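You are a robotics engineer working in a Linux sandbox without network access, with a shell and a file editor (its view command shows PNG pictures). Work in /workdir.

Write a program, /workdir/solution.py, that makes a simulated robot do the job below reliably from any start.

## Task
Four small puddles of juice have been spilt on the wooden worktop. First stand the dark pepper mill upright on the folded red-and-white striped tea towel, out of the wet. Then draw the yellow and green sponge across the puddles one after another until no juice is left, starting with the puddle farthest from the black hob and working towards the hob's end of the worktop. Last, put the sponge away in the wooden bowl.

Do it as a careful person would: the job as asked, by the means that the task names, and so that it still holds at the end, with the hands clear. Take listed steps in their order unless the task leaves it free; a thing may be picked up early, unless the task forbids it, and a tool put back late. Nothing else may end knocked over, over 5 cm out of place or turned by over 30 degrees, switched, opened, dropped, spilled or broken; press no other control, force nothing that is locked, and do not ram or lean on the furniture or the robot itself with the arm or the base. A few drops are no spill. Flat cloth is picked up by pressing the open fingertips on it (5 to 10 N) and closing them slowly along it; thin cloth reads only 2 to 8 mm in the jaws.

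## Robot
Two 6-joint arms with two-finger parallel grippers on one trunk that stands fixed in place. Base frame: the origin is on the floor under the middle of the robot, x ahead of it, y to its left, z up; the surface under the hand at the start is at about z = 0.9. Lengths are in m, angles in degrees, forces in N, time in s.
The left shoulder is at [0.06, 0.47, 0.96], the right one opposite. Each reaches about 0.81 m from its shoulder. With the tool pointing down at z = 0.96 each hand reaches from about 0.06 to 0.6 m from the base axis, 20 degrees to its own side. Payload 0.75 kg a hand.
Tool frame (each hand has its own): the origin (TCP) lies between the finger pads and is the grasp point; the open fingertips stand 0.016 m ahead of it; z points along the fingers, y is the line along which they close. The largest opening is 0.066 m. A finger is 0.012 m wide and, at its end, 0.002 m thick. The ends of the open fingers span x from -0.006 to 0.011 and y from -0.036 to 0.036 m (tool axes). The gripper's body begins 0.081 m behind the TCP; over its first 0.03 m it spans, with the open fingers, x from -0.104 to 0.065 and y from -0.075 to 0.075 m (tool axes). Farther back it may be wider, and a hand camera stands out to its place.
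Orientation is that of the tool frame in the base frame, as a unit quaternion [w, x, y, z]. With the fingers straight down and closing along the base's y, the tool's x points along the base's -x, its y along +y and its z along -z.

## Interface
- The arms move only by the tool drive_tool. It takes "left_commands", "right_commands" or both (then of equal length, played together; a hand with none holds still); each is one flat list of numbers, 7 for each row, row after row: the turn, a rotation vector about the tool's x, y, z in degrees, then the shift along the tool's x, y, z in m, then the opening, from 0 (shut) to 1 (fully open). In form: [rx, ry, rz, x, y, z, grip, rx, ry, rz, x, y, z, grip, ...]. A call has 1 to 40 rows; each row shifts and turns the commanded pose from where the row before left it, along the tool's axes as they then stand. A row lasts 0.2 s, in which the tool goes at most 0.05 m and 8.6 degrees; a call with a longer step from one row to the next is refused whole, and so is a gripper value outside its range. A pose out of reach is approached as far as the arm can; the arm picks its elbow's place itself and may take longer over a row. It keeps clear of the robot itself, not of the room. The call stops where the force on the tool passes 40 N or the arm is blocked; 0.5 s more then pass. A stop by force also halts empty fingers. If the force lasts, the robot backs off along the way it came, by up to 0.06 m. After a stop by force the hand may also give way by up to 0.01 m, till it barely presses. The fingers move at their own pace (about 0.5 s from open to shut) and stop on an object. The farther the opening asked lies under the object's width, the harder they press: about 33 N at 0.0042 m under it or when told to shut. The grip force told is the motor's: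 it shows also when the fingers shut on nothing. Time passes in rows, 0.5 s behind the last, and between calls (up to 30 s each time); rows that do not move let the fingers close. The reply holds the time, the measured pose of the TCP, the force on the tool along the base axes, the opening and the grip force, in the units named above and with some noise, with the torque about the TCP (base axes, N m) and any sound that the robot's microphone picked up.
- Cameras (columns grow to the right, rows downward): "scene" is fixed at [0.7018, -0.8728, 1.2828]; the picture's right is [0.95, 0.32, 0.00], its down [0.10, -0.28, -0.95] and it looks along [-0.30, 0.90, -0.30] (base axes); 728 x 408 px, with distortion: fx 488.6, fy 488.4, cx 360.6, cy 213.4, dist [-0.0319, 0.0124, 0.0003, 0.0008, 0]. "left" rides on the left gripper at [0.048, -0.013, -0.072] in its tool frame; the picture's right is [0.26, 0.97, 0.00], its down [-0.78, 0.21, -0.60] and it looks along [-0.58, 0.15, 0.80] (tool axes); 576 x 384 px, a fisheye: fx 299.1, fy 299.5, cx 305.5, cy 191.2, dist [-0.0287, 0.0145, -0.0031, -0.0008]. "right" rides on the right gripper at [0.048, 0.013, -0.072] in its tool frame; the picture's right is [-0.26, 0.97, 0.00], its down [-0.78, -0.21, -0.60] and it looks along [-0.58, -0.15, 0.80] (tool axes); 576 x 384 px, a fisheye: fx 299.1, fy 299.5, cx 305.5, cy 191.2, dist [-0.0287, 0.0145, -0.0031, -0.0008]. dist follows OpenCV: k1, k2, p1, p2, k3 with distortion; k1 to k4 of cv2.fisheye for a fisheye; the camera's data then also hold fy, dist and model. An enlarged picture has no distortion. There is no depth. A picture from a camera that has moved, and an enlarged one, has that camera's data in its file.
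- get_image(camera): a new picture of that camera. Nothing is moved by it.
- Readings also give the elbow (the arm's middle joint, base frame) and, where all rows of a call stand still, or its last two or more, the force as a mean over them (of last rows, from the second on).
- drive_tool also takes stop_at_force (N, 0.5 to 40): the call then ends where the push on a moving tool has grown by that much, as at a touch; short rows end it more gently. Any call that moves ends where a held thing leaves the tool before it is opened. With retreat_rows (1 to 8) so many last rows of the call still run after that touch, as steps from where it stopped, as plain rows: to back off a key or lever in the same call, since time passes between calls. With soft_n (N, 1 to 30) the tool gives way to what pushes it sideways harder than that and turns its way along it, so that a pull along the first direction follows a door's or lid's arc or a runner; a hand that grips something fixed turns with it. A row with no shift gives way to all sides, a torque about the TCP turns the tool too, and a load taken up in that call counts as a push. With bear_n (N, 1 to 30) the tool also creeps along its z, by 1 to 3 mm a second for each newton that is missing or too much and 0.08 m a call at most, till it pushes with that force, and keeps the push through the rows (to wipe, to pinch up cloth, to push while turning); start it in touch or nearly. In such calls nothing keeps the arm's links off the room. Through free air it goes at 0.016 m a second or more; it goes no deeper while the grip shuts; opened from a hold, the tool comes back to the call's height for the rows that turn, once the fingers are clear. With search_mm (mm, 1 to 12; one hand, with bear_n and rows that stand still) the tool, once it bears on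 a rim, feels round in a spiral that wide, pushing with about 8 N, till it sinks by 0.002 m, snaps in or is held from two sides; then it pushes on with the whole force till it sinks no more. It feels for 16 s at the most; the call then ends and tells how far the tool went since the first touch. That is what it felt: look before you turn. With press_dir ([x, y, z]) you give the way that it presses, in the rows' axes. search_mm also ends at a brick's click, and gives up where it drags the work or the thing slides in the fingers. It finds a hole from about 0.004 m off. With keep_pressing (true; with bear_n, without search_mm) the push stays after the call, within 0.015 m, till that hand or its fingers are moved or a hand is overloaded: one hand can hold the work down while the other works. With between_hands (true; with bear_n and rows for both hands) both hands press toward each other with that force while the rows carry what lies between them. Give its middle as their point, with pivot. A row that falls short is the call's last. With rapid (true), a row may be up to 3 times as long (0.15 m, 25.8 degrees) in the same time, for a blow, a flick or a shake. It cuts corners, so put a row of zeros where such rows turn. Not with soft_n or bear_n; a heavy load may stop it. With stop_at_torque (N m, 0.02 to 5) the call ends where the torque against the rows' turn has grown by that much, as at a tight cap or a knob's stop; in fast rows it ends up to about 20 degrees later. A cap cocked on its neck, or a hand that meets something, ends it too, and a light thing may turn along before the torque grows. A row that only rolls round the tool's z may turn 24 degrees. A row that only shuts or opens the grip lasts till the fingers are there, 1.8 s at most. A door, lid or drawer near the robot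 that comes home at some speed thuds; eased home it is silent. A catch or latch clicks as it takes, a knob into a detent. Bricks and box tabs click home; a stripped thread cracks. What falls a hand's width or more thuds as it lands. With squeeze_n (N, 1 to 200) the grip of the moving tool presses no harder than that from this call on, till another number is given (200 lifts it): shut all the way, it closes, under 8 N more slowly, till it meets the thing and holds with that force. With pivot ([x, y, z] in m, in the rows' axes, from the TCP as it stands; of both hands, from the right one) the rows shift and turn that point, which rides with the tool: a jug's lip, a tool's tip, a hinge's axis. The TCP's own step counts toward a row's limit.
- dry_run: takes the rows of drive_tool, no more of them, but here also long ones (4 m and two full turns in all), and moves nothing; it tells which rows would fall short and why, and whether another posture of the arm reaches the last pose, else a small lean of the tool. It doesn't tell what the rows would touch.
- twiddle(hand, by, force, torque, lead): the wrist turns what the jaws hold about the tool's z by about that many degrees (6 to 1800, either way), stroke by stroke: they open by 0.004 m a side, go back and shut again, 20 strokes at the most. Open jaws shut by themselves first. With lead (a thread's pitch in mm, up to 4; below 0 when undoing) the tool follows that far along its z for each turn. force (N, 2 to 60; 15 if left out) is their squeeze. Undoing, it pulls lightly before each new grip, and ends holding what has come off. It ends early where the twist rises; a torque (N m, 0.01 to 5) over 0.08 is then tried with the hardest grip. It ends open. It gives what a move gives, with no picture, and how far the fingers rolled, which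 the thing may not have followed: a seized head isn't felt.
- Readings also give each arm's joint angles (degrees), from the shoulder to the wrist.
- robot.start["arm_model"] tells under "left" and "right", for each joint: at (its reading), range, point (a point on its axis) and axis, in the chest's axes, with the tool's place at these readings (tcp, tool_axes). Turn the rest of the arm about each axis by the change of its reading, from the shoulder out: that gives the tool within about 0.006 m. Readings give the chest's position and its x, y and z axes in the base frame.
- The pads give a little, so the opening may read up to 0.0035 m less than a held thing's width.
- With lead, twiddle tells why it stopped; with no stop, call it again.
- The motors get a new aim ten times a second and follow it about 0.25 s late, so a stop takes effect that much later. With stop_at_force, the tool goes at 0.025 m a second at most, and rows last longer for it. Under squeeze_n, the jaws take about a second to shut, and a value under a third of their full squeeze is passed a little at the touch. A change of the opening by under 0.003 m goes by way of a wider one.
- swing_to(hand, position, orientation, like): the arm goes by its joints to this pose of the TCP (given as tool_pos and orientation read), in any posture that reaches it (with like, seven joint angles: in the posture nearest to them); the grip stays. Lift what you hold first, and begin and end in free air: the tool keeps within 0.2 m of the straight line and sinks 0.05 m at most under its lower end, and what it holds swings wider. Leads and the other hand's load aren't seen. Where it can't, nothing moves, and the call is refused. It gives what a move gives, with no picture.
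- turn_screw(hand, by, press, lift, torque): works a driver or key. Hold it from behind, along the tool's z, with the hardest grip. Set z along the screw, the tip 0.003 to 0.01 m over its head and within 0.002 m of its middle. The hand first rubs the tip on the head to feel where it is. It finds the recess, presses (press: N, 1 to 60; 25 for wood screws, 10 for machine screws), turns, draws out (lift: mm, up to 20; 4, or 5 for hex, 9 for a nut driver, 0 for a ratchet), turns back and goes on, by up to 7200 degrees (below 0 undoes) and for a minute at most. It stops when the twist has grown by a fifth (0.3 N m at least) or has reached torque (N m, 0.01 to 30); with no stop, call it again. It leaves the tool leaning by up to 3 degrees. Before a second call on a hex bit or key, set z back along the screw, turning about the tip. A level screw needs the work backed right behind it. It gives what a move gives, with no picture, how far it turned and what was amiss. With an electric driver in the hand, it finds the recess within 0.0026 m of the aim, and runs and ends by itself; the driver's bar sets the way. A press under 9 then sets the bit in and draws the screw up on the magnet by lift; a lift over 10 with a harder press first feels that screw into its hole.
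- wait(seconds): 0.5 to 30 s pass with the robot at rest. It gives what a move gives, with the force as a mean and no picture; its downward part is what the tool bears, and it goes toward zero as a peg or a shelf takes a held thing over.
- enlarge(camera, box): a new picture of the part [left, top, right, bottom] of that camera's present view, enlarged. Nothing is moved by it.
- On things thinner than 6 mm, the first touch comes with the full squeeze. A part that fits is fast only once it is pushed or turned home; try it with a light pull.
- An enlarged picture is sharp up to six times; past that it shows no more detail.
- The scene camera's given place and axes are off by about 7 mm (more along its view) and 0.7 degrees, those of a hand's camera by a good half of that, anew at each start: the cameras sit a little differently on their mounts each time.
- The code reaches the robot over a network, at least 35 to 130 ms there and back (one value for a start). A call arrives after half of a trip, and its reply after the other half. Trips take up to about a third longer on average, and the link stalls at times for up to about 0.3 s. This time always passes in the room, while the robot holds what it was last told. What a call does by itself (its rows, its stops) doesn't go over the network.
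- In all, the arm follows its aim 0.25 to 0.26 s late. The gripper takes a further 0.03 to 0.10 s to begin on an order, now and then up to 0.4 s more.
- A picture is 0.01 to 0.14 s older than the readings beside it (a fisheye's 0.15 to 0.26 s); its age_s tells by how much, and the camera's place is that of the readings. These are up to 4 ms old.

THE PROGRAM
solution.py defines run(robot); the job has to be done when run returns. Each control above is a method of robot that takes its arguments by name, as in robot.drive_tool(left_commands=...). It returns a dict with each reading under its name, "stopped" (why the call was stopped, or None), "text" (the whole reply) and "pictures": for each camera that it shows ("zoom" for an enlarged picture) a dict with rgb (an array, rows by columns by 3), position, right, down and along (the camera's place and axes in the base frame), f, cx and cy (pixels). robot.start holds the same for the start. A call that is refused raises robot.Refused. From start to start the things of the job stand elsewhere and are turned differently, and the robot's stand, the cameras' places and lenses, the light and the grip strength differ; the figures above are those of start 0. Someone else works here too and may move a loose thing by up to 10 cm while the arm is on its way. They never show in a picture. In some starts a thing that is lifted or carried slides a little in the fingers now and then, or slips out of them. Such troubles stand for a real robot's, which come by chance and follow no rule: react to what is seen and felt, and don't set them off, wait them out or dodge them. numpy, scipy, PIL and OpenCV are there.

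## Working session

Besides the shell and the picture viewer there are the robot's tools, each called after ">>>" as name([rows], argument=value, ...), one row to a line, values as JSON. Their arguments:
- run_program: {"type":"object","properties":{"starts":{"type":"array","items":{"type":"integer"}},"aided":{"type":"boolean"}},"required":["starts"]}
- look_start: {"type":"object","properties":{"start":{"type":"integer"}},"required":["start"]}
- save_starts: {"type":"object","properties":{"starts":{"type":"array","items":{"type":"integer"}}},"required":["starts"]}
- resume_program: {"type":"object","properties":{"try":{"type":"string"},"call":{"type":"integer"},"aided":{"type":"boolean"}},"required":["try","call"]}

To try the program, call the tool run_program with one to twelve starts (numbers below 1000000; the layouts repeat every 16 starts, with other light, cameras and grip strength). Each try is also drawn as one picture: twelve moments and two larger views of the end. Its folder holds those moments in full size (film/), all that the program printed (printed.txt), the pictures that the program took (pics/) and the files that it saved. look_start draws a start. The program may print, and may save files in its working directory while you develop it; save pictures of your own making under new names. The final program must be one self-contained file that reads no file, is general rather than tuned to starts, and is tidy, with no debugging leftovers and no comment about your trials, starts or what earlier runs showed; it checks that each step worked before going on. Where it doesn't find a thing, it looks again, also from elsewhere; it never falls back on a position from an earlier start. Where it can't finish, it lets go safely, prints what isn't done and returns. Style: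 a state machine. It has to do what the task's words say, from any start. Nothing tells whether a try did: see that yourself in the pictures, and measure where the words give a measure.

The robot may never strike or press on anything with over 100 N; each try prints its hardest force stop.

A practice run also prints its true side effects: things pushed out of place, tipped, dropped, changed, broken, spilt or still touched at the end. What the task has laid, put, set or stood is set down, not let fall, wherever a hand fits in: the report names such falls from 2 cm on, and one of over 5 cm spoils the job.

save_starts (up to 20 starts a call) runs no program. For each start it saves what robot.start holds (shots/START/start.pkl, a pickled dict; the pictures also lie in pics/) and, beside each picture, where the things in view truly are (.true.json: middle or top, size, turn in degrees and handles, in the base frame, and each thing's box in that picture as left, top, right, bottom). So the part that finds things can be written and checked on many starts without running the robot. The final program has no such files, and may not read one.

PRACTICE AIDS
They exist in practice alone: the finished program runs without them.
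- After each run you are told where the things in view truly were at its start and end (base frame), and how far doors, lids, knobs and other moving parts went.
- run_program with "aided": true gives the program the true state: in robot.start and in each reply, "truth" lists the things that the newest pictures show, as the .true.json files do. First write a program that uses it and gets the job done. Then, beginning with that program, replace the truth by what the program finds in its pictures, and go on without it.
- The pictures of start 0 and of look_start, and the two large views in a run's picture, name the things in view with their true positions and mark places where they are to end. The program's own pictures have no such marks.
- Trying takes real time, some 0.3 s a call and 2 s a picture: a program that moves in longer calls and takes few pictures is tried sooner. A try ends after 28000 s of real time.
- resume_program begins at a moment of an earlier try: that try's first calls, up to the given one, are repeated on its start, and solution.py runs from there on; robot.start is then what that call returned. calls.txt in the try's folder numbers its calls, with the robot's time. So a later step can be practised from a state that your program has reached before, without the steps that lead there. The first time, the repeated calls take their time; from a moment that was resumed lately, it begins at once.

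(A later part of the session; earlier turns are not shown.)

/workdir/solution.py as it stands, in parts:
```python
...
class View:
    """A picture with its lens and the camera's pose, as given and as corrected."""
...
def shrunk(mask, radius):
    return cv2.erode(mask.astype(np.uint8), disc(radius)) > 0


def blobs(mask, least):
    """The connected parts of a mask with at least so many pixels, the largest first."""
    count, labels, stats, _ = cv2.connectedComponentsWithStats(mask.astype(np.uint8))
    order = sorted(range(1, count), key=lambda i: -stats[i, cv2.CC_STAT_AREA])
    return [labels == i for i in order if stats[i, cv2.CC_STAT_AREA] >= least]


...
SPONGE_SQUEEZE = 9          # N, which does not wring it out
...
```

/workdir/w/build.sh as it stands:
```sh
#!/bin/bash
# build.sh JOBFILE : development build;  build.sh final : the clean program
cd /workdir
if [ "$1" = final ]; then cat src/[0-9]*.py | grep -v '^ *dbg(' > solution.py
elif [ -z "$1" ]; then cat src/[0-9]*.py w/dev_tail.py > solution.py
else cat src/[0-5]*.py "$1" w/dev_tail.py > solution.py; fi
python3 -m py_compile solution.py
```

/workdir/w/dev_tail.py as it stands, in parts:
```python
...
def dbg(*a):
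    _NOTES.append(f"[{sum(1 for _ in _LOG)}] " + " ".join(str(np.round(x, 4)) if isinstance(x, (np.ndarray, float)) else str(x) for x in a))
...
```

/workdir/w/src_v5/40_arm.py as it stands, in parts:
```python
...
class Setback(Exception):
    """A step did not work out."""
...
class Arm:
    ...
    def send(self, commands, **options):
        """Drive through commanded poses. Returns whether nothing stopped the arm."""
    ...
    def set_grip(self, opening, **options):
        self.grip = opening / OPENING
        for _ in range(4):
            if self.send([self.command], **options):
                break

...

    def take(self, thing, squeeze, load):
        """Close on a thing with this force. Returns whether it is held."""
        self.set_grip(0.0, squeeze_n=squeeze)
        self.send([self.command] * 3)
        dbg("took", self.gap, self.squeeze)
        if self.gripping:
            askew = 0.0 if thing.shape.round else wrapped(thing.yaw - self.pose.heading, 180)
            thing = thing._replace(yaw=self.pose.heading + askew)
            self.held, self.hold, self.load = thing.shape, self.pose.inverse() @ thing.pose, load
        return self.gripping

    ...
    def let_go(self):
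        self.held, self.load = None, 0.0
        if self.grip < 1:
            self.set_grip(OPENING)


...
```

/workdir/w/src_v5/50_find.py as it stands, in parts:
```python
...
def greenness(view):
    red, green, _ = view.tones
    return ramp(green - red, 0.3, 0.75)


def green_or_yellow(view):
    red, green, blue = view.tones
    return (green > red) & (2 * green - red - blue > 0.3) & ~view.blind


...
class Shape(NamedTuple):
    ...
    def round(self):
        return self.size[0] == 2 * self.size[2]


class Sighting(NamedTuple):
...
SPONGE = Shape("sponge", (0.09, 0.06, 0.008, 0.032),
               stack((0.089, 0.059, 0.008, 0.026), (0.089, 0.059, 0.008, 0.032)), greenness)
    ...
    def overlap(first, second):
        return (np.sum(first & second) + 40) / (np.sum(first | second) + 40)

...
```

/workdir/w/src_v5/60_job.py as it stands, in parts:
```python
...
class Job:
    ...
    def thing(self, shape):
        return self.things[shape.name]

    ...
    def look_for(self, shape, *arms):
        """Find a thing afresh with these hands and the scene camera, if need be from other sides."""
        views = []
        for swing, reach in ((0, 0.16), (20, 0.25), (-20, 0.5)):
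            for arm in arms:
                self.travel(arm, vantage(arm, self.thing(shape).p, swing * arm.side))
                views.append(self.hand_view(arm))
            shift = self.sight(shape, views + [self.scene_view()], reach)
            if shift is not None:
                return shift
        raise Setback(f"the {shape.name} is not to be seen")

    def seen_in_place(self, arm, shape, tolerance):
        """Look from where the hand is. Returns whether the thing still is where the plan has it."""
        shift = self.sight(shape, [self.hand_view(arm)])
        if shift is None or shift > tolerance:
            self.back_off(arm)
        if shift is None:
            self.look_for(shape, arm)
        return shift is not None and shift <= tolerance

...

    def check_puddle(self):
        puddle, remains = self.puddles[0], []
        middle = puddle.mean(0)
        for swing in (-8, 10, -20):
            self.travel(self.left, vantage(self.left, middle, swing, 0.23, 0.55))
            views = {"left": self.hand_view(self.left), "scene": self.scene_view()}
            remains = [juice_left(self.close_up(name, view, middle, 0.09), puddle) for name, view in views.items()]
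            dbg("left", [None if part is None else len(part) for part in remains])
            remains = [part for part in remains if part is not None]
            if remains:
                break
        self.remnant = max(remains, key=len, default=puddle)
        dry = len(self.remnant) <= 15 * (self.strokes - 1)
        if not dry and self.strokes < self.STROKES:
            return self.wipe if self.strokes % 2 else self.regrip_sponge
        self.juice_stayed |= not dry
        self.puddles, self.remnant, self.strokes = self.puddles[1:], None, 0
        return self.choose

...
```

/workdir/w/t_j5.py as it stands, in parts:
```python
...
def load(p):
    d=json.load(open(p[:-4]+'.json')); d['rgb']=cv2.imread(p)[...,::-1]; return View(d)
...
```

```bash
cd /workdir && cat src/50_find.py
```

```text
# ---------------------------------------------------------------- finding things

def ramp(value, low, high):
    return np.clip((value - low) / (high - low), 0, 1)


def darkness(view):
    red, green, _ = view.tones
    return ramp(np.maximum(red, green - 0.2), -0.5, -1.9)


def greenness(view):
    red, green, _ = view.tones
    return ramp(green - red, 0.3, 0.75)


def green_or_yellow(view):
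    red, green, blue = view.tones
    return (green > red) & (2 * green - red - blue > 0.3) & ~view.blind


def brownness(view):
    red, green, blue = view.tones
    return ramp(red - blue, 0.12, 0.45) * ramp(green - red, 0.15, 0.0) * ramp(red, -1.0, -0.6)


def brown_or_sponge(view):
    return np.maximum(brownness(view), grown(green_or_yellow(view), 2))


def stripes(view):
    """Red, and what lies between it."""
    red, green, blue = view.tones
    redness = ramp(red - green, 0.3, 0.65) * ramp(red, -1.3, -0.9) * ramp(blue - green, -0.15, 0.1)
    return cv2.morphologyEx(redness * ~view.blind, cv2.MORPH_CLOSE, disc(13))


def stack(*layers):
    """Corners of a convex body made of level rounded rectangles: (length, width, corner radius, height)."""
    arc = np.radians(np.arange(0, 360, 10) + 5)
    rim = np.stack([np.cos(arc), np.sin(arc)], -1)
    return np.concatenate([np.c_[np.sign(rim) * [a / 2 - r, b / 2 - r] + r * rim, np.full(len(arc), z)]
                           for a, b, r, z in layers])


def round_stack(*layers):
    return stack(*[(2 * r, 2 * r, r, z) for r, z in layers])


class Shape(NamedTuple):
    """A kind of thing: the room it takes, and the corners and colour of the part that is looked for."""
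    name: str
    size: tuple         # length, width, corner radius, height
    corners: np.ndarray
    colour: Callable
    shaded: float = 0.0     # below this height its outline is lost in its shadow

    @property
    def height(self):
        return self.size[3]

    @property
    def round(self):
        return self.size[0] == 2 * self.size[2]


class Sighting(NamedTuple):
    shape: Shape
    p: np.ndarray       # the middle of its foot
    yaw: float          # the heading of its long axis
    quality: float = 0.0

    @property
    def pose(self):
        return Pose(self.p, turn(np.radians(self.yaw) * UP))

    def beside(self, points):
        """How far points lie outside its footprint."""
        length, width, radius, _ = self.shape.size
        over = np.abs(self.pose.local(points)[..., :2]) - [length / 2 - radius, width / 2 - radius]
        return np.linalg.norm(np.maximum(over, 0), axis=-1) + np.minimum(over.max(-1), 0) - radius

    def envelope(self, margin):
        length, width, radius, height = self.shape.size
        return self.pose.place(stack(*[(length + 2 * margin, width + 2 * margin, radius + margin, z)
                                       for z in (0.0, height + margin)]))

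    def clearance(self, points):
        return np.maximum(self.beside(points), points[..., 2] - self.p[2] - self.shape.height)


MILL = Shape("pepper mill", (0.06, 0.06, 0.03, 0.13),
             round_stack((0.0294, 0.0813), (0.0294, 0.127), (0.0275, 0.129)), darkness)
TOWEL = Shape("tea towel", (0.155, 0.155, 0.005, 0.017),
              stack((0.146, 0.146, 0.005, 0.006), (0.144, 0.144, 0.005, 0.014)), stripes)
SPONGE = Shape("sponge", (0.09, 0.06, 0.008, 0.032),
               stack((0.089, 0.059, 0.008, 0.026), (0.089, 0.059, 0.008, 0.032)), greenness)
TUMBLED_SPONGES = [Shape("sponge", (length, width, 0.008, height),       # upside down, on its side, on its end
                         stack((length, width, 0.006, 0.002), (length, width, 0.006, height)), green_or_yellow)
                   for length, width, height in ((0.09, 0.06, 0.032), (0.09, 0.032, 0.06), (0.06, 0.032, 0.09))]
BOWL = Shape("bowl", (0.15, 0.15, 0.075, 0.062),
             round_stack((0.035, 0.0), (0.055, 0.015), (0.068, 0.038), (0.073, 0.061)), brownness, 0.05)
FILLED_BOWL = BOWL._replace(colour=brown_or_sponge)


def outline(corners, eye, count=72):
    """Points evenly along a convex body's outline as seen from eye, and the outward normals there."""
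    along = unit(corners.mean(0) - eye)
    right = unit(np.cross(along, UP + [1e-3, 0, 0]))
    seen = (corners - eye) @ np.array([right, np.cross(along, right), along]).T
    flat = seen[:, :2] / np.maximum(seen[:, 2:], 1e-3)
    hull = cv2.convexHull(flat.astype(np.float32), returnPoints=False).ravel()
    hull = np.append(hull, hull[0])
    length = np.append(0, np.cumsum(np.linalg.norm(np.diff(flat[hull], axis=0), axis=1)))
    marks = (np.arange(count) + 0.5) * length[-1] / count
    edge = np.searchsorted(length, marks) - 1
    a, b = corners[hull[edge]], corners[hull[edge + 1]]
    points = a + (b - a) * ((marks - length[edge]) / (length[edge + 1] - length[edge]))[:, None]
    normals = unit(np.cross(b - a, points - eye))
    return points, normals * np.sign(((points - corners.mean(0)) * normals).sum(1))[:, None]


def edges_near(view, image, points, normals, reach):
    """How far out along each normal the image drops, whether it does so, and whether that can be seen."""
    offsets = np.linspace(-1.5 * reach, 1.5 * reach, 31)
    line = points[:, None] + offsets[:, None] * normals[:, None]
    profile = view.sample(image, line)
    drop = profile[:, :-4] - profile[:, 4:]
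    peak = np.argmax(drop * (1 - 0.3 * (offsets[2:-2] / reach) ** 2), 1)[:, None]
    weight = np.maximum(drop, 0) ** 2 * (np.abs(np.arange(27) - peak) <= 4) + 1e-12
    found = profile[:, :12].max(1) - profile[:, -12:].min(1) > 0.25
    seen = view.sees(line)[:, 4:-4].all(1)
    return (weight @ offsets[2:-2]) / weight.sum(1), found & seen & (drop.max(1) > 0.08), seen


def robust_step(rows, softnesses, spread, taken=0.0):
    """The step that best meets rows of slopes and misses, outliers aside, and keeps all steps within their spread."""
    slopes, misses, step = rows[:, :-1], rows[:, -1], np.zeros(len(spread))
    for softness in softnesses:
        weighted = slopes.T / (1 + ((misses - slopes @ step) / softness) ** 2)
        step = np.linalg.solve(weighted @ slopes + np.diag(spread ** -2), weighted @ misses - taken / spread ** 2)
    return step


def fit_outline(guess, views, images):
    """Slide and turn a thing on its level till its outline lies on the pictures' edges."""
    shape = guess.shape
    for reach in np.geomspace(0.18 * shape.size[1] + 0.004, 0.004, 5).tolist() + [0.004]:
        rows, fill, total = [], [], 0
        for view, image in zip(views, images):
            corners = guess.pose.place(shape.corners)
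            pixel = np.linalg.norm(corners.mean(0) - view.pose.p) / view.focal[0]
            points, normals = outline(corners, view.pose.p)
            shift, found, seen = edges_near(view, image, points, normals, max(reach, 3 * pixel))
            seen &= points[:, 2] - guess.p[2] > shape.shaded
            swing = (np.cross(UP, points - guess.p) * normals).sum(1) * (not shape.round)
            rows.append(np.c_[normals[:, :2], swing, shift][found & seen] / (0.0006 + pixel))
            fill += list(view.sample(image, (0.7 * points + 0.3 * corners.mean(0))[None])[0, seen])
            total += seen.sum()
        rows = np.concatenate(rows)
        if len(rows) < 15:
            return guess._replace(quality=0.0)
        step = robust_step(rows, (400 * reach, 200 * reach, 150 * reach), np.array([0.01, 0.01, 1 / 0.3]))
        matched = (np.abs(rows[:, 3] - rows[:, :3] @ step) < 1.5).sum()
        guess = Sighting(shape, guess.p + [step[0], step[1], 0], guess.yaw + np.degrees(step[2]),
                         float(matched / max(total, 40) * np.mean(fill)))
    return guess


def within_reach(points):
    return np.all(np.abs(points[..., :2] - WORK_CENTRE) < WORK_REACH, -1)


def find(shape, views, centre=WORK_CENTRE, reach=WORK_REACH, base=TOP):
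    """The best place for a thing of this shape on the level base, or None. Right at centre a faint match will do."""
    images = [shape.colour(view) for view in views]
    grid = plane(centre, reach, 0.006, base)
    middle = shape.corners.mean(0)
    radius = np.abs(shape.corners[:, 1]).max()
    core = [middle + 0.6 * radius * level(angle) for angle in range(0, 360, 60)]
    ring = [middle + 1.9 * radius * level(angle) for angle in range(0, 360, 45)]
    score, seen = np.zeros(grid.shape[:2]), np.zeros(grid.shape[:2])
    for view, image in zip(views, images):
        layers = np.dstack([image * ~view.blind, ~view.blind])
        inside, outside = (np.mean([view.sample(layers, grid + p) for p in part], 0) for part in (core, ring))
        score += inside[..., 0] - 0.6 * outside[..., 0] * inside[..., 1]
        seen += inside[..., 1]
    score /= seen + 0.4
    peaks = (score >= cv2.dilate(score, disc(4))) & (score > 0.15) & within_reach(grid)
    places = [at_height(centre, base), *grid[peaks][np.argsort(-score[peaks])][:5]]
    fits = [fit_outline(Sighting(shape, place, yaw), views, images)
            for place in places for yaw in ((0,) if shape.round else range(0, 180, 36))]
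    best = max(fits, key=lambda fit: fit.quality)
    fits += [fit_outline(best._replace(p=best.p + 0.008 * level(angle)), views, images) for angle in range(0, 360, 90)]
    best = max(fits, key=lambda fit: fit.quality)
    dbg("find", shape.name, len(views), best.p.round(4), round(best.yaw), round(best.quality, 2))
    return best if within_reach(best.p) and best.quality >= (0.22 if span(best.p, centre) < 0.01 else 0.35) else None


def band_edge(eye, angle):
    """The near side of the edge between the mill's bright band and black head, and its normals as seen from eye."""
    rim = np.array([level(heading_of(eye) + part) for part in np.linspace(-angle, angle, 25)])
    points = 0.0297 * rim + MILL.corners[0, 2] * UP
    return points, unit(np.cross(points - eye, np.cross(UP, rim)))


def mill_slide(view, tool, hold):
    """The held mill's pose in the tool's frame if it has slid or swung from this one, else None.

    The place of the band's edge tells how high the mill hangs, and its curve how it leans.
    """
    spread = np.array([0.04, 0.3, 0.008, 0.002, 0.03])     # of its turn about x and y and of its shift
    foot, rises = tool @ hold, np.arange(-0.07, 0.03, 0.001)
    side = band_edge(foot.local(view.pose.p), 24)[0] + rises[:, None, None] * UP
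    light = np.median(view.sample(np.log(view.red), foot.place(side)), 1)
    contrast = [light[i - 4:i - 1].min() - light[i + 2:i + 16].max() for i in range(4, len(light) - 16)]
    if max(contrast) < 0.6:
        dbg("band", max(contrast), 0, 0, [0, 0, 0])
        return None
    change = rough = np.array([0, 0, 0, 0, rises[4 + np.argmax(contrast)]])
    pivot = foot.local(tool.p)

    def moved(change):
        swing = turn([*change[:2], 0])
        return hold @ Pose(pivot + swing @ (change[2:] - pivot), swing)

    for angle, reach in [(30, 0.004), (42, 0.004)] + [(55, 0.003)] * 3 + [(55, 0.002)] * 8:
        foot = tool @ moved(change)
        points, normals = band_edge(foot.local(view.pose.p), angle)
        shift, found, _ = edges_near(view, -view.red / 100, foot.place(points), normals @ foot.R.T, reach)
        slopes = np.c_[np.cross(points - foot.local(tool.p), normals)[:, :2], normals]
        change = change + robust_step(np.c_[slopes, shift][found] / 0.0003, (20, 6, 2, 1.5), spread, change)
    if np.mean(found & (np.abs(shift) < 0.0005)) < 0.6:
        change = rough
    dbg("band", round(max(contrast), 1), np.mean(found & (np.abs(shift) < 0.0005)), round(np.degrees(change[1]), 1), (change[2:] * 1000).round(1))
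    return moved(change) if abs(change[4]) > 0.004 or abs(np.degrees(change[1])) > 5 else None


def sponge_stayed(views, near):
    """Whether between two pictures the sponge has kept its place near this point, and not ridden with the camera."""
    def overlap(first, second):
        return (np.sum(first & second) + 40) / (np.sum(first | second) + 40)

    def on_level(height):
        grid = plane(near, 0.07, 0.002, near[2] + height)
        seen = views[0].sees(grid) & views[1].sees(grid)
        return overlap(*(seen & (view.sample(greenness(view), grid) > 0.5) for view in views))

    in_picture = overlap(*(np.any(blobs(shrunk(green_or_yellow(view), 2), 1)[:1], 0) for view in views))
    dbg("overlap", max(map(on_level, np.arange(-0.006, 0.04, 0.006))), in_picture)
    return in_picture < 0.7 and max(map(on_level, np.arange(-0.006, 0.04, 0.006))) > 0.8


def standing_out(view, weights, least, grid, step):
    """Where on a level grid this mix of the tones exceeds that of the wood around, and where wood is seen."""
    red, green, blue = view.tones
    plain = ~view.blind & (red > -0.45) & (np.abs(green - red) < 0.3) & (blue - red < 0.35)
    tint, seen = cv2.split(view.sample(np.dstack([np.dstack(view.tones) @ weights, shrunk(plain, 2)]), grid))
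    seen = seen > 0.99
    if not seen.any():
        return seen, seen
    tint = np.where(seen, tint - np.median(tint[seen]), 0)
    around = cv2.medianBlur(np.clip(128 + 200 * tint, 0, 255).astype(np.uint8), 2 * int(0.045 / step) + 1)
    return binary_fill_holes(seen & (tint - (around - 128.0) / 200 > least)), seen


def find_puddles(views, things):
    """The points of each puddle, the plainest first. Views agree on it, and dry wood lies all round it."""
    step = 0.002
    grid = plane(WORK_CENTRE, WORK_REACH, step, TOP)
    yellower = (-0.8, 1.8, -1.0), 0.085
    wet, plain, seen = np.sum([(*standing_out(view, *yellower, grid, step), view.sees(grid)) for view in views], 0)
    agreed = binary_fill_holes(shrunk(grown((wet >= 2) & (wet >= 0.25 * plain), 2), 2))
    found = []
    for part in blobs(grown(shrunk(agreed, 3), 5) & agreed, 0.0005 / step ** 2):
        ring = grown(part, 9) & ~grown(part, 3)
        dry = (plain - wet)[ring].sum() / seen[ring].sum()
        puddle = grid[part]
        if dry > 0.7 and np.ptp(puddle, axis=0).max() < 0.085 and all(
                thing.beside(puddle.mean(0)) > 0.02 for thing in things):
            found.append((dry * plain[part].sum() / seen[part].sum(), puddle))
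    dbg("puddles", [(round(s, 2), p.mean(0)[:2].round(3).tolist(), len(p) * 4) for s, p in found])
    return [puddle for _, puddle in sorted(found, key=lambda entry: -entry[0])]


def juice_left(view, puddle):
    """The points about a puddle that are still wet, not merely damp; None if not all of it is in view."""
    step = 0.001
    grid = plane(puddle.mean(0), 0.08, step, TOP)
    distance = KDTree(puddle).query(grid)[0]
    duller = (-1.0, 0.3, -0.13), 0.07
    wet, seen = standing_out(view, *duller, grid, step)
    if seen[distance < 0.003].mean() < 0.95:
        return None
    parts = blobs(wet & (distance < 0.012), 8)
    return np.concatenate([grid[:0, 0]] + [grid[part] for part in parts if shrunk(part, 1).any()])


def find_hob(views):
    """The middle of the largest black patch between the worktop's two ends, or None."""
    grid = plane((0.9, 0.0), (0.6, 1.3), 0.01, TOP + 0.01)

    def layers(view):
        red, green, blue = view.tones
        wood = (red > -0.45) & (np.abs(green - red) < 0.15) & (np.abs(blue - red) < 0.3)
        return cv2.split(view.sample(np.dstack([red < -0.7, wood, np.ones_like(wood)]) * ~view.blind[..., None], grid))

    dark, wood, seen = np.sum([layers(view) for view in views], 0)
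    front = grid[:, 0, 0] < WORK_CENTRE[0] + 0.2
    wooden = (wood > 0.5 * seen)[front].mean(0, keepdims=True) > 0.45
    between_ends = np.any(blobs(shrunk(grown(wooden, 8), 10), 1)[:1], 0)
    black = blobs(shrunk((dark > 0.6 * seen) & (seen > 0.9) & between_ends, 4), 40)
    dbg("black", [(grid[part].mean(0)[:2].round(2).tolist(), int(part.sum())) for part in black])
    return grid[black[0]].mean(0) if black else None
```

```bash
cd /workdir && cat src/00_head.py src/55_plan.py; ls runs | tail -30; ls -la /tmp/sway.pkl
```

```text
"""Stand the pepper mill on the tea towel, wipe up the juice and put the sponge in the bowl."""
from collections import Counter
from contextlib import suppress
from functools import cached_property
from itertools import combinations, product
from typing import Callable, NamedTuple

import cv2
import numpy as np
from scipy.ndimage import binary_fill_holes
from scipy.optimize import least_squares
from scipy.spatial import KDTree
from scipy.spatial.transform import Rotation

UP = np.array([0.0, 0.0, 1.0])
TOP = 0.9                                       # height of the worktop
WORK_CENTRE, WORK_REACH = (0.5, 0.0), (0.35, 0.66)  # the part of it that the arms can get at

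ROW_TIME, OPENING = 0.2, 0.066


# ---------------------------------------------------------------- choosing poses

MILL_GRIP_HEIGHT = 0.063    # on the jar, under the head that turns
SPONGE_GRIP_HEIGHT = 0.031
SPONGE_SAG = 0.011          # aimed this high over its bed, the held sponge just about rests on it
SPONGE_SQUEEZE = 9          # N, which does not wring it out
PRESSING_HEIGHT = 0.044     # the fingertips dent the sponge's top
SHOVING_GAP = 0.042
WORST_RISK = 1.15           # of a pose that is still tried


def cheapest(options):
    return min(options, key=lambda option: option[0])


def bearing(arm, point):
    return heading_of(point - arm.chain.shoulder)


def vantage(arm, target, swing=0.0, distance=0.3, farthest=0.42):
    """A high pose on the arm's own side from which its camera sees the target between the fingers."""
    out = np.clip(span(target, arm.chain.shoulder) - distance, 0.24, farthest)
    point = at_height(arm.chain.shoulder + out * level(bearing(arm, target) + swing), TOP + 0.25)
    point[0] = max(point[0], 0.22)
    tilt = np.degrees(np.arctan2(span(point, target) + 0.07, 0.3)) - 26
    return arm.eased(Pose.aimed(point, heading_of(target - point), np.clip(tilt, 0, 35)))


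def plan_mill_grip(arm, mill, things):
    def option(swing, tilt):
        heading = bearing(arm, mill.p) + swing
        pose = Pose.aimed(mill.p + MILL_GRIP_HEIGHT * UP - 0.001 * level(heading), heading, tilt)
        return max(arm.risk(pose, things), 0.6) + abs(swing) / 200 + tilt / 100, pose

    return cheapest(option(swing, tilt) for swing in range(-20, 21, 10) for tilt in (42, 48, 54))[1]


def plan_mill_place(arm, towel, things):
    """The pose of the held mill's foot on the towel."""
    def option(swing):
        foot = Sighting(MILL, towel.p + TOWEL.height * UP, bearing(arm, towel.p) + swing).pose
        return max(arm.risk(arm.holding(foot), things), 0.6) + abs(swing) / 200, foot

    return cheapest(option(swing) for swing in range(-60, 61, 10))[1]


def sponge_grips(arm, sponge, wiping_reach):
    """Cost and pose of each way to hold the sponge across its width, given how far it has to be put out.

    It all but fills the open jaws; gripped well behind its middle, its own weight tips it out of them.
    """
    radial = bearing(arm, sponge.p)
    along = radial + wrapped(sponge.yaw - radial, 180)
    for tilt, offset in product((38, 46, 54), (0.015, 0.022)):
        pose = Pose.aimed(sponge.p + SPONGE_GRIP_HEIGHT * UP - offset * level(along), along, tilt)
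        outmost = at_height(arm.chain.shoulder + (wiping_reach - offset - 0.032) * level(0), pose.p[2])
        wiping = (arm.chain.stretch(Pose.aimed(outmost, 0, tilt)) - 0.53) / 0.058
        yield max(wiping, 0.3) + tilt / 100 + 8 * offset, pose


def plan_sponge_grip(arm, sponge, things, wiping_reach):
    """The risk of the best grip, and its pose."""
    def option(cost, pose):
        risk = arm.risk(pose, things)
        return cost + max(risk, 0.5), risk, pose

    return cheapest(option(*grip) for grip in sponge_grips(arm, sponge, wiping_reach))[1:]


def plan_straddle(arm, grip, sponge, things):
    """The way down to a grip on the sponge, which is all but as wide as the open jaws.

    The hand rolls so that one fingertip gets down beside the sponge first. That one pushes the sponge
    along while the hand rolls back, which leaves all the play to the other as it passes the edge.
    """
    def option(side):
        tip, across = Pose(np.array([0.011, -side * OPENING / 2, 0.016]), np.eye(3)), side * grip.R[:, 1]
        way = [Pose(at_height((grip @ tip).p + nudge * across, sponge.p[2] + sponge.shape.height + height),
                    turn(np.radians(side * roll) * level(grip.heading)) @ grip.R) @ tip.inverse()
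               for nudge, height, roll in ((-0.004, 0.01, 13), (-0.004, -0.005, 13),
                                           (0.004, -0.006, 11), (0.0098, -0.007, 0))]
        way.append(grip.shifted(0.008 * across))
        return max(0.8 - 0.1 * side, *(arm.risk(pose, things) for pose in way)), way

    return cheapest(option(side) for side in (1, -1))[1]


def plan_shove(arms, wiper, sponge, things, juice, wiping_reach):
    """How to drag and twist the sponge by its top to where the wiper can grip it: arm, first and last pose."""
    def room(point):
        return np.array([thing.beside(point) for thing in things] + [span(point, spot) - 0.03 for spot in juice])

    goals, least = [], np.minimum(0.065, room(sponge.p) - 0.002)
    for shift in plane((0, 0), 0.09, 0.03, 0.0).reshape(-1, 3):
        if all(np.all(room(sponge.p + share * shift) > least) for share in np.linspace(0.25, 1, 4)):
            for swing in (-20, 0, 20):
                twist = wrapped(bearing(wiper, sponge.p + shift) + swing - sponge.yaw, 180)
                for part in (twist, twist / 2):
                    goal = sponge._replace(p=sponge.p + shift, yaw=sponge.yaw + part)
                    risk = wiper.risk(cheapest(sponge_grips(wiper, goal, wiping_reach))[1], things)
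                    if np.linalg.norm(shift) > 0.01 or abs(part) > 10:
                        goals.append((max(risk, 0.5) + 3 * np.linalg.norm(shift) + abs(part) / 500, goal))
    options = []
    for arm, swing, tilt, offset in product(arms, range(-40, 41, 10), (50, 57, 64), (0.008, 0.018)):
        heading = bearing(arm, sponge.p) + swing
        first = Pose.aimed(sponge.p + PRESSING_HEIGHT * UP - offset * level(heading), heading, tilt)
        first_risk = arm.risk(first, things)
        if first_risk < 1:
            hold = sponge.pose.inverse() @ first
            edge = sponge.beside(first.place([(0.008, y * SHOVING_GAP, 0.016) for y in (-0.5, 0.5)])).max()
            own = 70 * max(edge + 0.016, 0) + 5 * offset + tilt / 500 + 0.3 * (arm is not wiper)
            for cost, goal in sorted(goals, key=lambda entry: entry[0])[:40]:
                last = goal.pose @ hold
                risk = max(first_risk, *(arm.risk(first.toward(last, share), things) for share in (0.5, 1)))
                if risk < 1:
                    options.append((cost + own + 0.6 * max(risk, 0.5), arm, first, last))
    return cheapest(options)[1:] if options else None


def plan_stroke(arm, juice, later, things):
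    """The ends of a sideways stroke that covers this juice and spares the later puddles."""
    middle = at_height(juice.mean(0), TOP)
    later = np.concatenate([juice[:0], *later])
    tool = arm.hold.inverse()

    def end(foot, heading, side):
        """The farthest place to one side that the sponge may go to."""
        for run in (0.055, 0.04, 0.025, 0.01, -0.005):
            sponge = Sighting(SPONGE, foot + side * run * level(heading + 90), heading)
            pose = sponge.pose @ tool
            risk = arm.risk(pose, things)
            spared = sponge.beside(later).min(initial=1.0) > 0.004
            if spared and risk < max(1.0, arm.strain(pose) + 1e-6) and risk < WORST_RISK:
                break
        return run, risk + 0.5 * (not spared), pose

    def option(swing, back):
        heading = bearing(arm, middle) + swing
        foot = middle - back * level(heading)
        margin = SPONGE.size[0] / 2 - np.abs((juice - foot) @ level(heading)).max()
        (run_a, risk_a, a), (run_b, risk_b, b) = end(foot, heading, 1), end(foot, heading, -1)
        cost = (max(risk_a, risk_b, 0.5) + 40 * max(0.016 - margin, 0) - 4 * (run_a + run_b)
                + 20 * max(0.06 - run_a - run_b, 0) + abs(heading - arm.pose.heading) / 300)
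        return (cost, a, b) if run_a >= run_b else (cost, b, a)

    return cheapest(option(swing, back) for swing in range(-50, 51, 10) for back in (0, 0.006, 0.012, 0.018))[1:]


def plan_withdrawal(arm, puddle, things):
    """Where to hold the sponge so that the other hand has a clear view of a puddle."""
    tool = arm.hold.inverse()

    def option(direction, swing):
        foot = puddle.mean(0) + 0.14 * level(direction) + 0.03 * UP
        pose = Sighting(SPONGE, foot, bearing(arm, foot) + swing).pose @ tool
        return (max(arm.risk(pose, things), 0.6) + abs(direction + 120) / 200
                + abs(pose.heading - arm.pose.heading) / 100), pose

    return cheapest(option(direction, swing) for direction in range(-135, 46, 15) for swing in range(-40, 41, 10))[1]


def plan_release(arm, bowl):
    """The pose that lays the sponge on its bed in the bowl, with room under the open hand.

    For that room it goes in nose down, and as far beyond the middle as it will tip back.
    """
    wall = np.linspace((0.055, 0.015), (0.073, 0.06), 12)
    held_tilt = arm.hold.inverse().tilt

    def option(swing, steeper):
        pose = Pose.aimed(bowl.p, bearing(arm, bowl.p) + swing, held_tilt - steeper)
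        middle = (pose @ arm.hold).place(SPONGE.height / 2 * UP)
        pose = pose.shifted(bowl.p - middle).drawn_back(-0.0004 * steeper, 0.037 + SPONGE_SAG)
        hand = pose.place(arm.HAND) - bowl.p
        room = KDTree(wall).query(np.c_[np.hypot(hand[:, 0], hand[:, 1]), hand[:, 2]])[0].min()
        return max(arm.strain(pose), 0.6, (0.021 - room) / 0.011) + steeper / 60 + abs(swing) / 300, pose

    return cheapest(option(swing, steeper) for swing in range(-40, 41, 20) for steeper in range(0, 29, 4))[1]


069_start577225
069_start662614
069_start707116
069_start83521
069_start866027
069_start917234
070_start730000
070_start730001
070_start730002
070_start730003
070_start730004
070_start730006
070_start730010
070_start730011
070_start730013
070_start730017
070_start730027
070_start730029
071_start21607
071_start21608
071_start21609
071_start21614
071_start21615
071_start880005
071_start880007
071_start880008
071_start880009
071_start880012
071_start880014
071_start880015
-rw-r--r-- 1 agent agent 218208418 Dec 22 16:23 /tmp/sway.pkl
```

```bash
cd /workdir && ls runs/071_start21608 runs/071_start21608/film; cat runs/071_start21608/printed.txt; tail -70 runs/071_start21608/calls.txt | cut -c1-150; ls runs/071_start21608/pics | grep png | tail -30
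```

```text
runs/071_start21608:
calls.txt
film
film.png
pics
printed.txt
solution.py

runs/071_start21608/film:
00_0s.png
01_43s.png
02_119s.png
03_177s.png
04_255s.png
05_293s.png
06_329s.png
07_349s.png
08_384s.png
09_403s.png
10_430s.png
11_450s.png
check_sponge: the sponge is not to be seen
Not done: the sponge is not in the bowl.
238 348.1 s drive_tool
239 348.1 s get_image
240 348.6 s get_image
241 353.2 s drive_tool
242 353.3 s get_image
243 356.3 s drive_tool
244 356.4 s get_image
245 356.8 s get_image
246 362.4 s drive_tool
247 364.4 s drive_tool
248 364.5 s get_image
249 365.0 s get_image
250 365.2 s get_image
251 365.7 s get_image
252 365.9 s get_image
253 368.5 s drive_tool
254 368.6 s get_image
255 369.0 s get_image
256 372.3 s drive_tool
257 372.4 s get_image
258 374.8 s drive_tool
259 374.9 s get_image
260 375.4 s get_image
261 380.1 s drive_tool
262 380.3 s get_image
263 383.2 s drive_tool
264 383.4 s get_image
265 383.8 s get_image
266 389.5 s drive_tool
267 391.6 s drive_tool
268 391.7 s get_image
269 392.2 s get_image
270 392.5 s get_image
271 393.0 s get_image
272 393.1 s get_image
273 395.7 s drive_tool
274 395.8 s get_image
275 396.2 s get_image
276 399.5 s drive_tool
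277 399.6 s get_image
278 402.0 s drive_tool
279 402.1 s get_image
280 402.6 s get_image
281 407.3 s drive_tool
282 407.4 s get_image
283 410.4 s drive_tool
284 410.6 s get_image
285 411.1 s get_image
286 417.1 s drive_tool
287 419.1 s drive_tool
288 419.2 s get_image
289 419.8 s get_image
290 420.0 s get_image
291 420.5 s get_image
292 420.6 s get_image
293 423.3 s drive_tool
294 423.4 s get_image
295 423.8 s get_image
296 427.3 s drive_tool
297 427.4 s get_image
298 429.8 s drive_tool
299 429.9 s get_image
300 430.4 s get_image
301 435.5 s drive_tool
302 435.7 s get_image
303 438.7 s drive_tool
304 438.8 s get_image
305 439.4 s get_image
306 447.8 s drive_tool
307 450.2 s drive_tool
285_scene.png
287_left.png
289_right.png
290_scene.png
293_left.png
294_scene.png
295_left.png
296_scene.png
297_left.png
299_right.png
300_scene.png
302_left.png
304_right.png
305_scene.png
307_left.png
309_right.png
310_scene.png
313_left.png
314_scene.png
315_left.png
316_scene.png
317_left.png
319_right.png
320_scene.png
322_left.png
324_right.png
325_scene.png
327_left.png
329_right.png
330_scene.png
```

```bash
cd /workdir && cat runs/071_start21608/calls.txt | sed -n 120,185p | tr '\n' ';'; echo; ls runs/071_start21608/pics | grep png | tr '\n' ' '
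```

```text
120 186.8 s drive_tool;121 188.2 s drive_tool;122 191.0 s drive_tool;123 193.8 s drive_tool;124 195.2 s drive_tool;125 198.1 s drive_tool;126 199.7 s drive_tool;127 199.8 s get_image;128 200.2 s get_image;129 200.3 s enlarge;130 200.4 s enlarge;131 202.6 s drive_tool;132 202.7 s get_image;133 203.2 s get_image;134 206.7 s drive_tool;135 206.8 s get_image;136 207.3 s get_image;137 209.1 s drive_tool;138 211.7 s drive_tool;139 214.3 s drive_tool;140 216.2 s drive_tool;141 217.6 s drive_tool;142 219.4 s drive_tool;143 219.6 s get_image;144 221.6 s drive_tool;145 221.7 s get_image;146 223.4 s drive_tool;147 227.0 s drive_tool;148 227.1 s get_image;149 227.6 s get_image;150 227.8 s get_image;151 228.3 s get_image;152 228.4 s get_image;153 231.0 s drive_tool;154 231.1 s get_image;155 231.4 s get_image;156 234.8 s drive_tool;157 234.8 s get_image;158 237.3 s drive_tool;159 237.4 s get_image;160 237.8 s get_image;161 242.7 s drive_tool;162 242.8 s get_image;163 245.8 s drive_tool;164 245.9 s get_image;165 246.4 s get_image;166 252.6 s drive_tool;167 254.6 s drive_tool;168 254.7 s get_image;169 255.2 s get_image;170 255.4 s get_image;171 255.9 s get_image;172 256.0 s get_image;173 258.6 s drive_tool;174 258.7 s get_image;175 259.1 s get_image;176 262.4 s drive_tool;177 262.6 s get_image;178 264.9 s drive_tool;179 265.0 s get_image;180 265.4 s get_image;181 270.2 s drive_tool;182 270.3 s get_image;183 273.3 s drive_tool;184 273.4 s get_image;185 273.8 s get_image;
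000_left.png 000_right.png 000_scene.png 006_scene.png 008_left.png 010_left.png 013_left.png 015_left.png 018_left.png 022_right.png 024_right.png 027_right.png 029_right.png 032_right.png 038_left.png 041_left.png 049_left.png 052_left.png 054_left.png 056_left.png 058_left.png 061_left.png 063_left.png 065_left.png 067_left.png 070_right.png 071_scene.png 072_left.png 086_left.png 087_right.png 088_scene.png 092_right.png 094_right.png 115_left.png 116_scene.png 117_zoom.png 118_zoom.png 127_left.png 128_scene.png 129_zoom.png 130_zoom.png 139_left.png 140_scene.png 141_zoom.png 142_zoom.png 151_left.png 152_scene.png 153_zoom.png 154_zoom.png 156_left.png 157_scene.png 159_left.png 160_scene.png 168_right.png 170_right.png 173_left.png 174_scene.png 175_left.png 176_scene.png 177_left.png 179_right.png 180_scene.png 182_left.png 184_right.png 185_scene.png 187_left.png 189_right.png 190_scene.png 193_left.png 194_scene.png 195_left.png 196_scene.png 197_left.png 199_right.png 200_scene.png 202_left.png 204_right.png 205_scene.png 207_left.png 209_right.png 210_scene.png 213_left.png 214_scene.png 215_left.png 216_scene.png 217_left.png 219_right.png 220_scene.png 222_left.png 224_right.png 225_scene.png 227_left.png 229_right.png 230_scene.png 233_left.png 234_scene.png 235_left.png 236_scene.png 237_left.png 239_right.png 240_scene.png 242_left.png 244_right.png 245_scene.png 247_left.png 249_right.png 250_scene.png 253_left.png 254_scene.png 255_left.png 256_scene.png 257_left.png 259_right.png 260_scene.png 262_left.png 264_right.png 265_scene.png 267_left.png 269_right.png 270_scene.png 273_left.png 274_scene.png 275_left.png 276_scene.png 277_left.png 279_right.png 280_scene.png 282_left.png 284_right.png 285_scene.png 287_left.png 289_right.png 290_scene.png 293_left.png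 294_scene.png 295_left.png 296_scene.png 297_left.png 299_right.png 300_scene.png 302_left.png 304_right.png 305_scene.png 307_left.png 309_right.png 310_scene.png 313_left.png 314_scene.png 315_left.png 316_scene.png 317_left.png 319_right.png 320_scene.png 322_left.png 324_right.png 325_scene.png 327_left.png 329_right.png 330_scene.png 
```

View /workdir/runs/071_start21608/film.png

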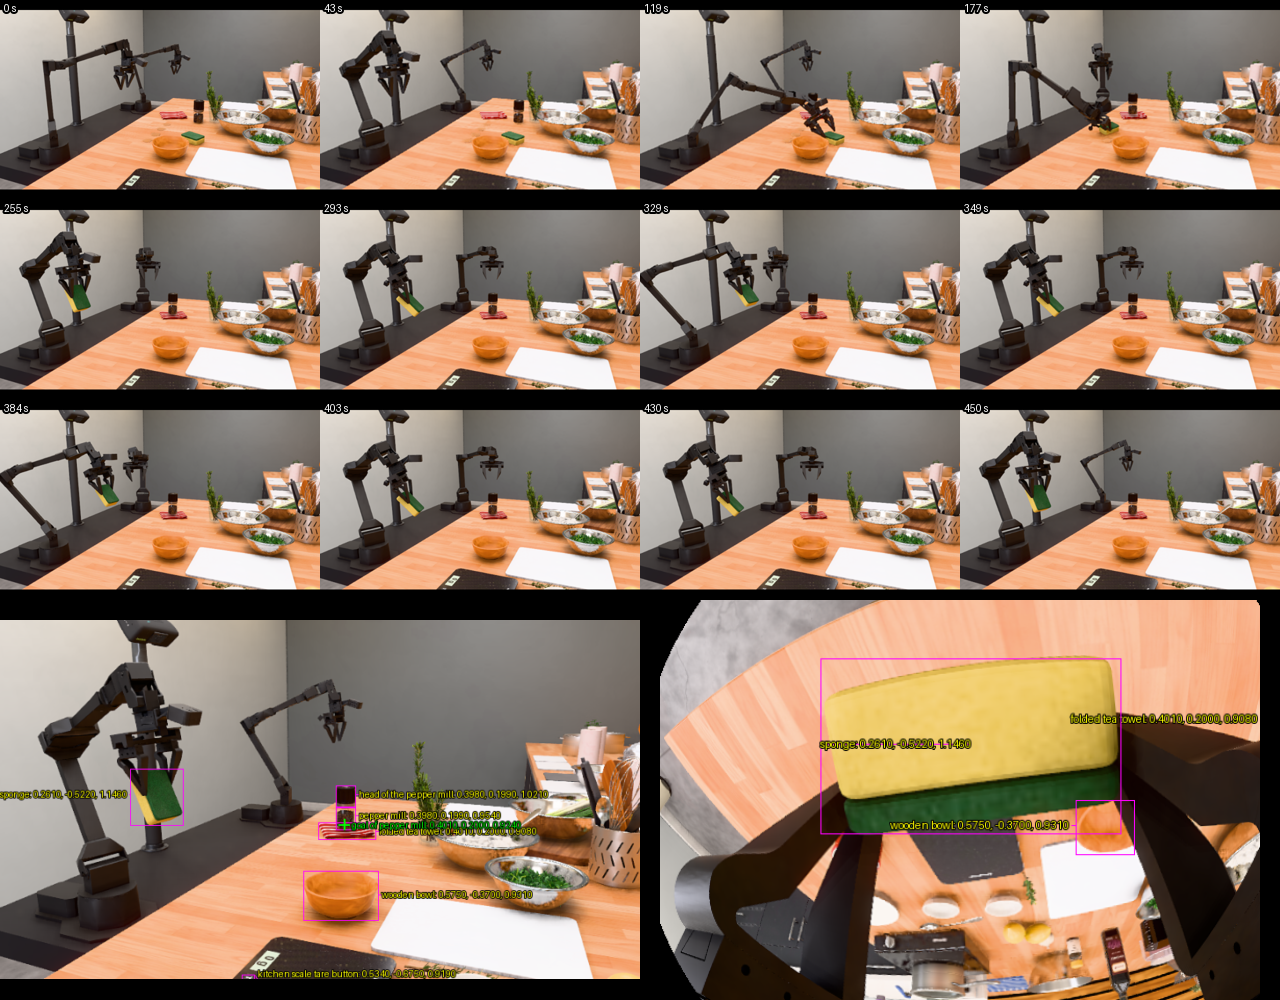

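```bash
cd /workdir && cp -r src w/src_v6 && python3 - <<'E'
def sub(path, old, new):
    s=open(path).read(); assert s.count(old)==1,(path,old); open(path,'w').write(s.replace(old,new))
sub('src/50_find.py','''    def overlap(first, second):
        return (np.sum(first & second) + 40) / (np.sum(first | second) + 40)
''','''    def overlap(first, second, if_empty=1):
        return (np.sum(first & second) + 40 * if_empty) / (np.sum(first | second) + 40)

    def largest(mask):
        return np.any(blobs(shrunk(mask, 2), 1)[:1], 0)
''')
sub('src/50_find.py','''    in_picture = overlap(*(np.any(blobs(shrunk(green_or_yellow(view), 2), 1)[:1], 0) for view in views))
''','''    whole = [largest(green_or_yellow(view)) for view in views]
    scourer = [largest(green_or_yellow(view) & (greenness(view) > 0.5)) for view in views]
    in_picture = max(overlap(*whole), overlap(*scourer, if_empty=0))
''')
sub('src/40_arm.py','''    def take(self, thing, squeeze, load):
        """Close on a thing with this force. Returns whether it is held."""
        self.set_grip(0.0, squeeze_n=squeeze)
        self.send([self.command] * 3)
        dbg("took", self.gap, self.squeeze)
        if self.gripping:
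''','''    def pinch(self, squeeze):
        """Close the jaws with this force. Returns whether they meet something."""
        self.set_grip(0.0, squeeze_n=squeeze)
        self.send([self.command] * 3)
        dbg("took", self.gap, self.squeeze)
        return self.gripping

    def take(self, thing, squeeze, load):
        """Close on a thing. Returns whether it is held."""
        if self.pinch(squeeze):
''')
sub('src/60_job.py','''        views = []
        for swing, reach in ((0, 0.16), (20, 0.25), (-20, 0.5)):
''','''        if shape is SPONGE and self.right.hold:
            self.feel_for_sponge()
        views = []
        for swing, reach in ((0, 0.16), (20, 0.25), (-20, 0.5)):
''')
sub('src/60_job.py','''    def seen_in_place(self, arm, shape, tolerance):
''','''    def feel_for_sponge(self):
        """A sponge that is not where it was left may have come along in the open jaws; if so, they hold it again."""
        if self.right.pinch(SPONGE_SQUEEZE):
            self.right.held = SPONGE
            raise Setback("the sponge sticks in the open fingers")
        self.right.let_go()

    def seen_in_place(self, arm, shape, tolerance):
''')
sub('src/60_job.py','''    def check_puddle(self):
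''','''    def check_puddle(self):
        """Either camera can ask for a second stroke; after that the nearer one decides."""
''')
sub('src/60_job.py','''        self.remnant = max(remains, key=len, default=puddle)
''','''        self.remnant = max(remains[:1] if self.strokes > 1 else remains, key=len, default=puddle)
''')
E
w/build.sh final && python3 w/lint.py; cp solution.py w/cand_v7.py
cat > w/t_sw4.py <<'E'
import sys,pickle
sys.path.insert(0,'/workdir/w')
import cand_v7 as N, final_v6 as O
P=pickle.load(open('/tmp/sway.pkl','rb'))
n=0
for name,k,a,b,f in P:
    out=[]
    V=[N.View(a),N.View(b)]
    for v in V: v.blind=f
    L=lambda m: N.np.any(N.blobs(N.shrunk(m,2),1)[:1],0)
    ov=lambda a,b,e=1:(N.np.sum(a&b)+40*e)/(N.np.sum(a|b)+40)
    w=ov(*[L(N.green_or_yellow(v)) for v in V]); g=ov(*[L(N.green_or_yellow(v)&(N.greenness(v)>0.5)) for v in V],0)
    if max(w,g)>0.55: print(name,k,round(w,2),round(g,2))
print(len(P))
E
python3 w/t_sw4.py; grep -n "class Pose" -A6 src/10_geometry.py
```

```text
blank runs [] trailing ws 0
047_start232 148 0.58 0.57
047_start233 163 0.58 0.57
047_start234 156 0.57 0.57
047_start237 163 0.55 0.52
047_start238 152 0.58 0.58
048_start225 147 0.55 0.55
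048_start226 167 0.55 0.55
048_start228 165 0.67 0.21
048_start228 167 0.76 0.4
048_start228 176 0.59 0.11
048_start228 178 0.62 0.13
048_start229 152 0.55 0.55
048_start230 110 0.86 0.83
048_start230 112 0.82 0.78
048_start230 121 0.57 0.55
048_start231 162 0.58 0.56
061_start221 172 0.58 0.56
061_start228 174 0.55 0.54
061_start400 156 0.55 0.54
061_start5016 153 0.56 0.54
061_start5018 165 0.78 0.66
061_start5018 167 0.82 0.69
065_start512002 194 0.57 0.57
065_start512003 188 0.56 0.55
065_start512005 176 0.56 0.55
065_start512006 132 0.56 0.55
065_start512006 150 0.55 0.53
065_start512006 168 0.57 0.56
065_start512007 123 0.55 0.53
065_start512007 142 0.56 0.49
065_start512007 160 0.55 0.5
065_start512007 248 0.57 0.56
065_start70007 289 0.56 0.53
066_start512006 76 0.55 0.55
066_start512006 103 0.55 0.53
066_start512006 130 0.98 0.98
066_start512006 132 0.99 0.98
066_start512006 143 0.57 0.57
066_start512006 169 0.56 0.55
066_start512006 194 0.57 0.55
066_start512006 269 0.85 0.77
066_start512006 271 0.85 0.77
066_start512007 75 0.57 0.55
066_start512007 103 0.57 0.52
066_start512007 129 0.55 0.52
066_start512007 155 0.56 0.53
066_start512007 181 0.56 0.52
066_start512007 206 0.56 0.54
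066_start512007 231 0.55 0.55
066_start512007 256 0.56 0.52
066_start70007 231 0.55 0.52
067_start512009 187 0.56 0.55
067_start512010 179 0.55 0.55
067_start512012 183 0.57 0.57
067_start512013 189 0.56 0.54
067_start512014 177 0.58 0.57
067_start512015 172 0.57 0.55
068_start640001 172 0.57 0.53
068_start640003 185 0.56 0.55
068_start640004 191 0.56 0.56
068_start640005 175 0.58 0.58
068_start640006 197 0.55 0.53
068_start640007 183 0.57 0.56
069_start141431 184 0.6 0.59
069_start271828 189 0.58 0.57
069_start299802 181 0.56 0.5
069_start662614 194 0.56 0.51
069_start662614 197 0.6 0.5
069_start707116 198 0.58 0.58
069_start866027 176 0.73 0.4
069_start866027 179 0.83 0.63
070_start730000 171 0.57 0.56
070_start730002 207 0.55 0.53
070_start730011 176 0.59 0.58
070_start730013 189 0.55 0.54
070_start730029 189 0.58 0.55
071_start21607 193 0.56 0.56
071_start21608 168 0.65 0.98
071_start21609 185 0.73 0.7
071_start21609 188 0.66 0.67
071_start21614 178 0.58 0.57
071_start21615 192 0.55 0.54
071_start880005 175 0.57 0.56
071_start880007 182 0.55 0.55
071_start880008 169 0.58 0.57
071_start880009 184 0.57 0.56
071_start880012 196 0.57 0.56
071_start880014 181 0.58 0.56
071_start880015 266 0.56 0.55
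155
37:class Pose(NamedTuple):
38-    p: np.ndarray
39-    R: np.ndarray
40-
41-    @staticmethod
42-    def aimed(point, heading, tilt):
43-        """A tool pose: jaws level, fingers leaning by tilt from straight down toward heading."""
```

```bash
cd /workdir && cat w/dev_tail.py; w/build.sh && cat >> solution.py <<'E'

_real_stayed = sponge_stayed
_calls = []
def sponge_stayed(views, near):
    _calls.append(1)
    real = _real_stayed(views, near)
    print("sway verdict", real)
    return True if len(_calls) == 1 else real
E
python3 -m py_compile solution.py
```

```text
# ---- development harness
import pickle as _pickle, time as _time, traceback as _tb
_LOG = []
_NOTES = []
def dbg(*a):
    _NOTES.append(f"[{sum(1 for _ in _LOG)}] " + " ".join(str(np.round(x, 4)) if isinstance(x, (np.ndarray, float)) else str(x) for x in a))
def _pack(r):
    r = dict(r)
    r["pictures"] = {k: dict(v, rgb=cv2.imencode(".png", v["rgb"])[1]) for k, v in r.get("pictures", {}).items()}
    return r
class _Spy:
    def __init__(self, robot):
        self._r = robot; self.start = robot.start; self.Refused = robot.Refused; self.truth = None
    def __getattr__(self, name):
        def call(**k):
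            r = getattr(self._r, name)(**k)
            _LOG.append((name, k, _pack(r)))
            if r.get("truth"): self.truth = {t["name"]: t for t in r["truth"]}
            if r.get("stopped"): dbg("STOPPED", r["stopped"])
            return r
        return call
_run = run
def run(robot):
    t = _time.process_time()
    try:
        _run(_Spy(robot))
    except Exception:
        dbg(_tb.format_exc()); print("CRASH", _tb.format_exc()[-400:])
    dbg("cpu", _time.process_time() - t)
    _pickle.dump(dict(start=_pack(robot.start), log=_LOG), open("log.pkl", "wb"))
    open("notes.txt", "w").write("\n".join(_NOTES) + "\n")
def peek(job, arm, name):
    if not job.robot.start.get("truth"): return ""
    job.robot.get_image(camera=arm.name)
    t = (job.robot.truth or {}).get(name)
    return t and {k: v for k, v in t.items() if k not in ("box", "name", "size")}, arm.pose.p.round(4), arm.gap, arm.squeeze
```

>>> run_program(starts=[21608])

```text
start 21608: the program ran to its end; ended at 238 s after 157 calls; force stops 0; side effects: none; picture: runs/072_start21608/film.png
truly, at the start (base frame, m): pepper mill middle [0.582, 0.122, 0.937], turned -40.0 degrees; folded tea towel middle [0.401, 0.2, 0.908], turned 118.0 degrees; sponge middle [0.622, -0.183, 0.916]; wooden bowl middle [0.575, -0.37, 0.931], turned -173.0 degrees
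truly, at the end (base frame, m): pepper mill middle [0.399, 0.198, 0.954], turned -48.0 degrees; folded tea towel middle [0.401, 0.2, 0.908], turned 118.0 degrees; sponge middle [0.575, -0.368, 0.937]; wooden bowl middle [0.575, -0.37, 0.931], turned -173.0 degrees; head of the pepper mill middle [0.399, 0.198, 1.021], turned to -0.4 degrees (shut 0.0, open 360.0); kitchen scale tare button middle [0.534, -0.675, 0.919], slid to -0.0 (shut 0.0, open 0.002)
truly, parts that move: kitchen scale tare button slides from 0 (shut) to 2 (open) mm: -0 at the start, -0 to -0 on the way, -0 at the end; head of the pepper mill turns from 0 (shut) to 360 (open) degrees: 0 at the start, -0.4 to 0 on the way, -0.4 at the end; right double base unit door turns from 0 (shut) to 108 (open) degrees: 0 at the start, 0 to 0 on the way, 0 at the end
sway verdict True
Done.
```

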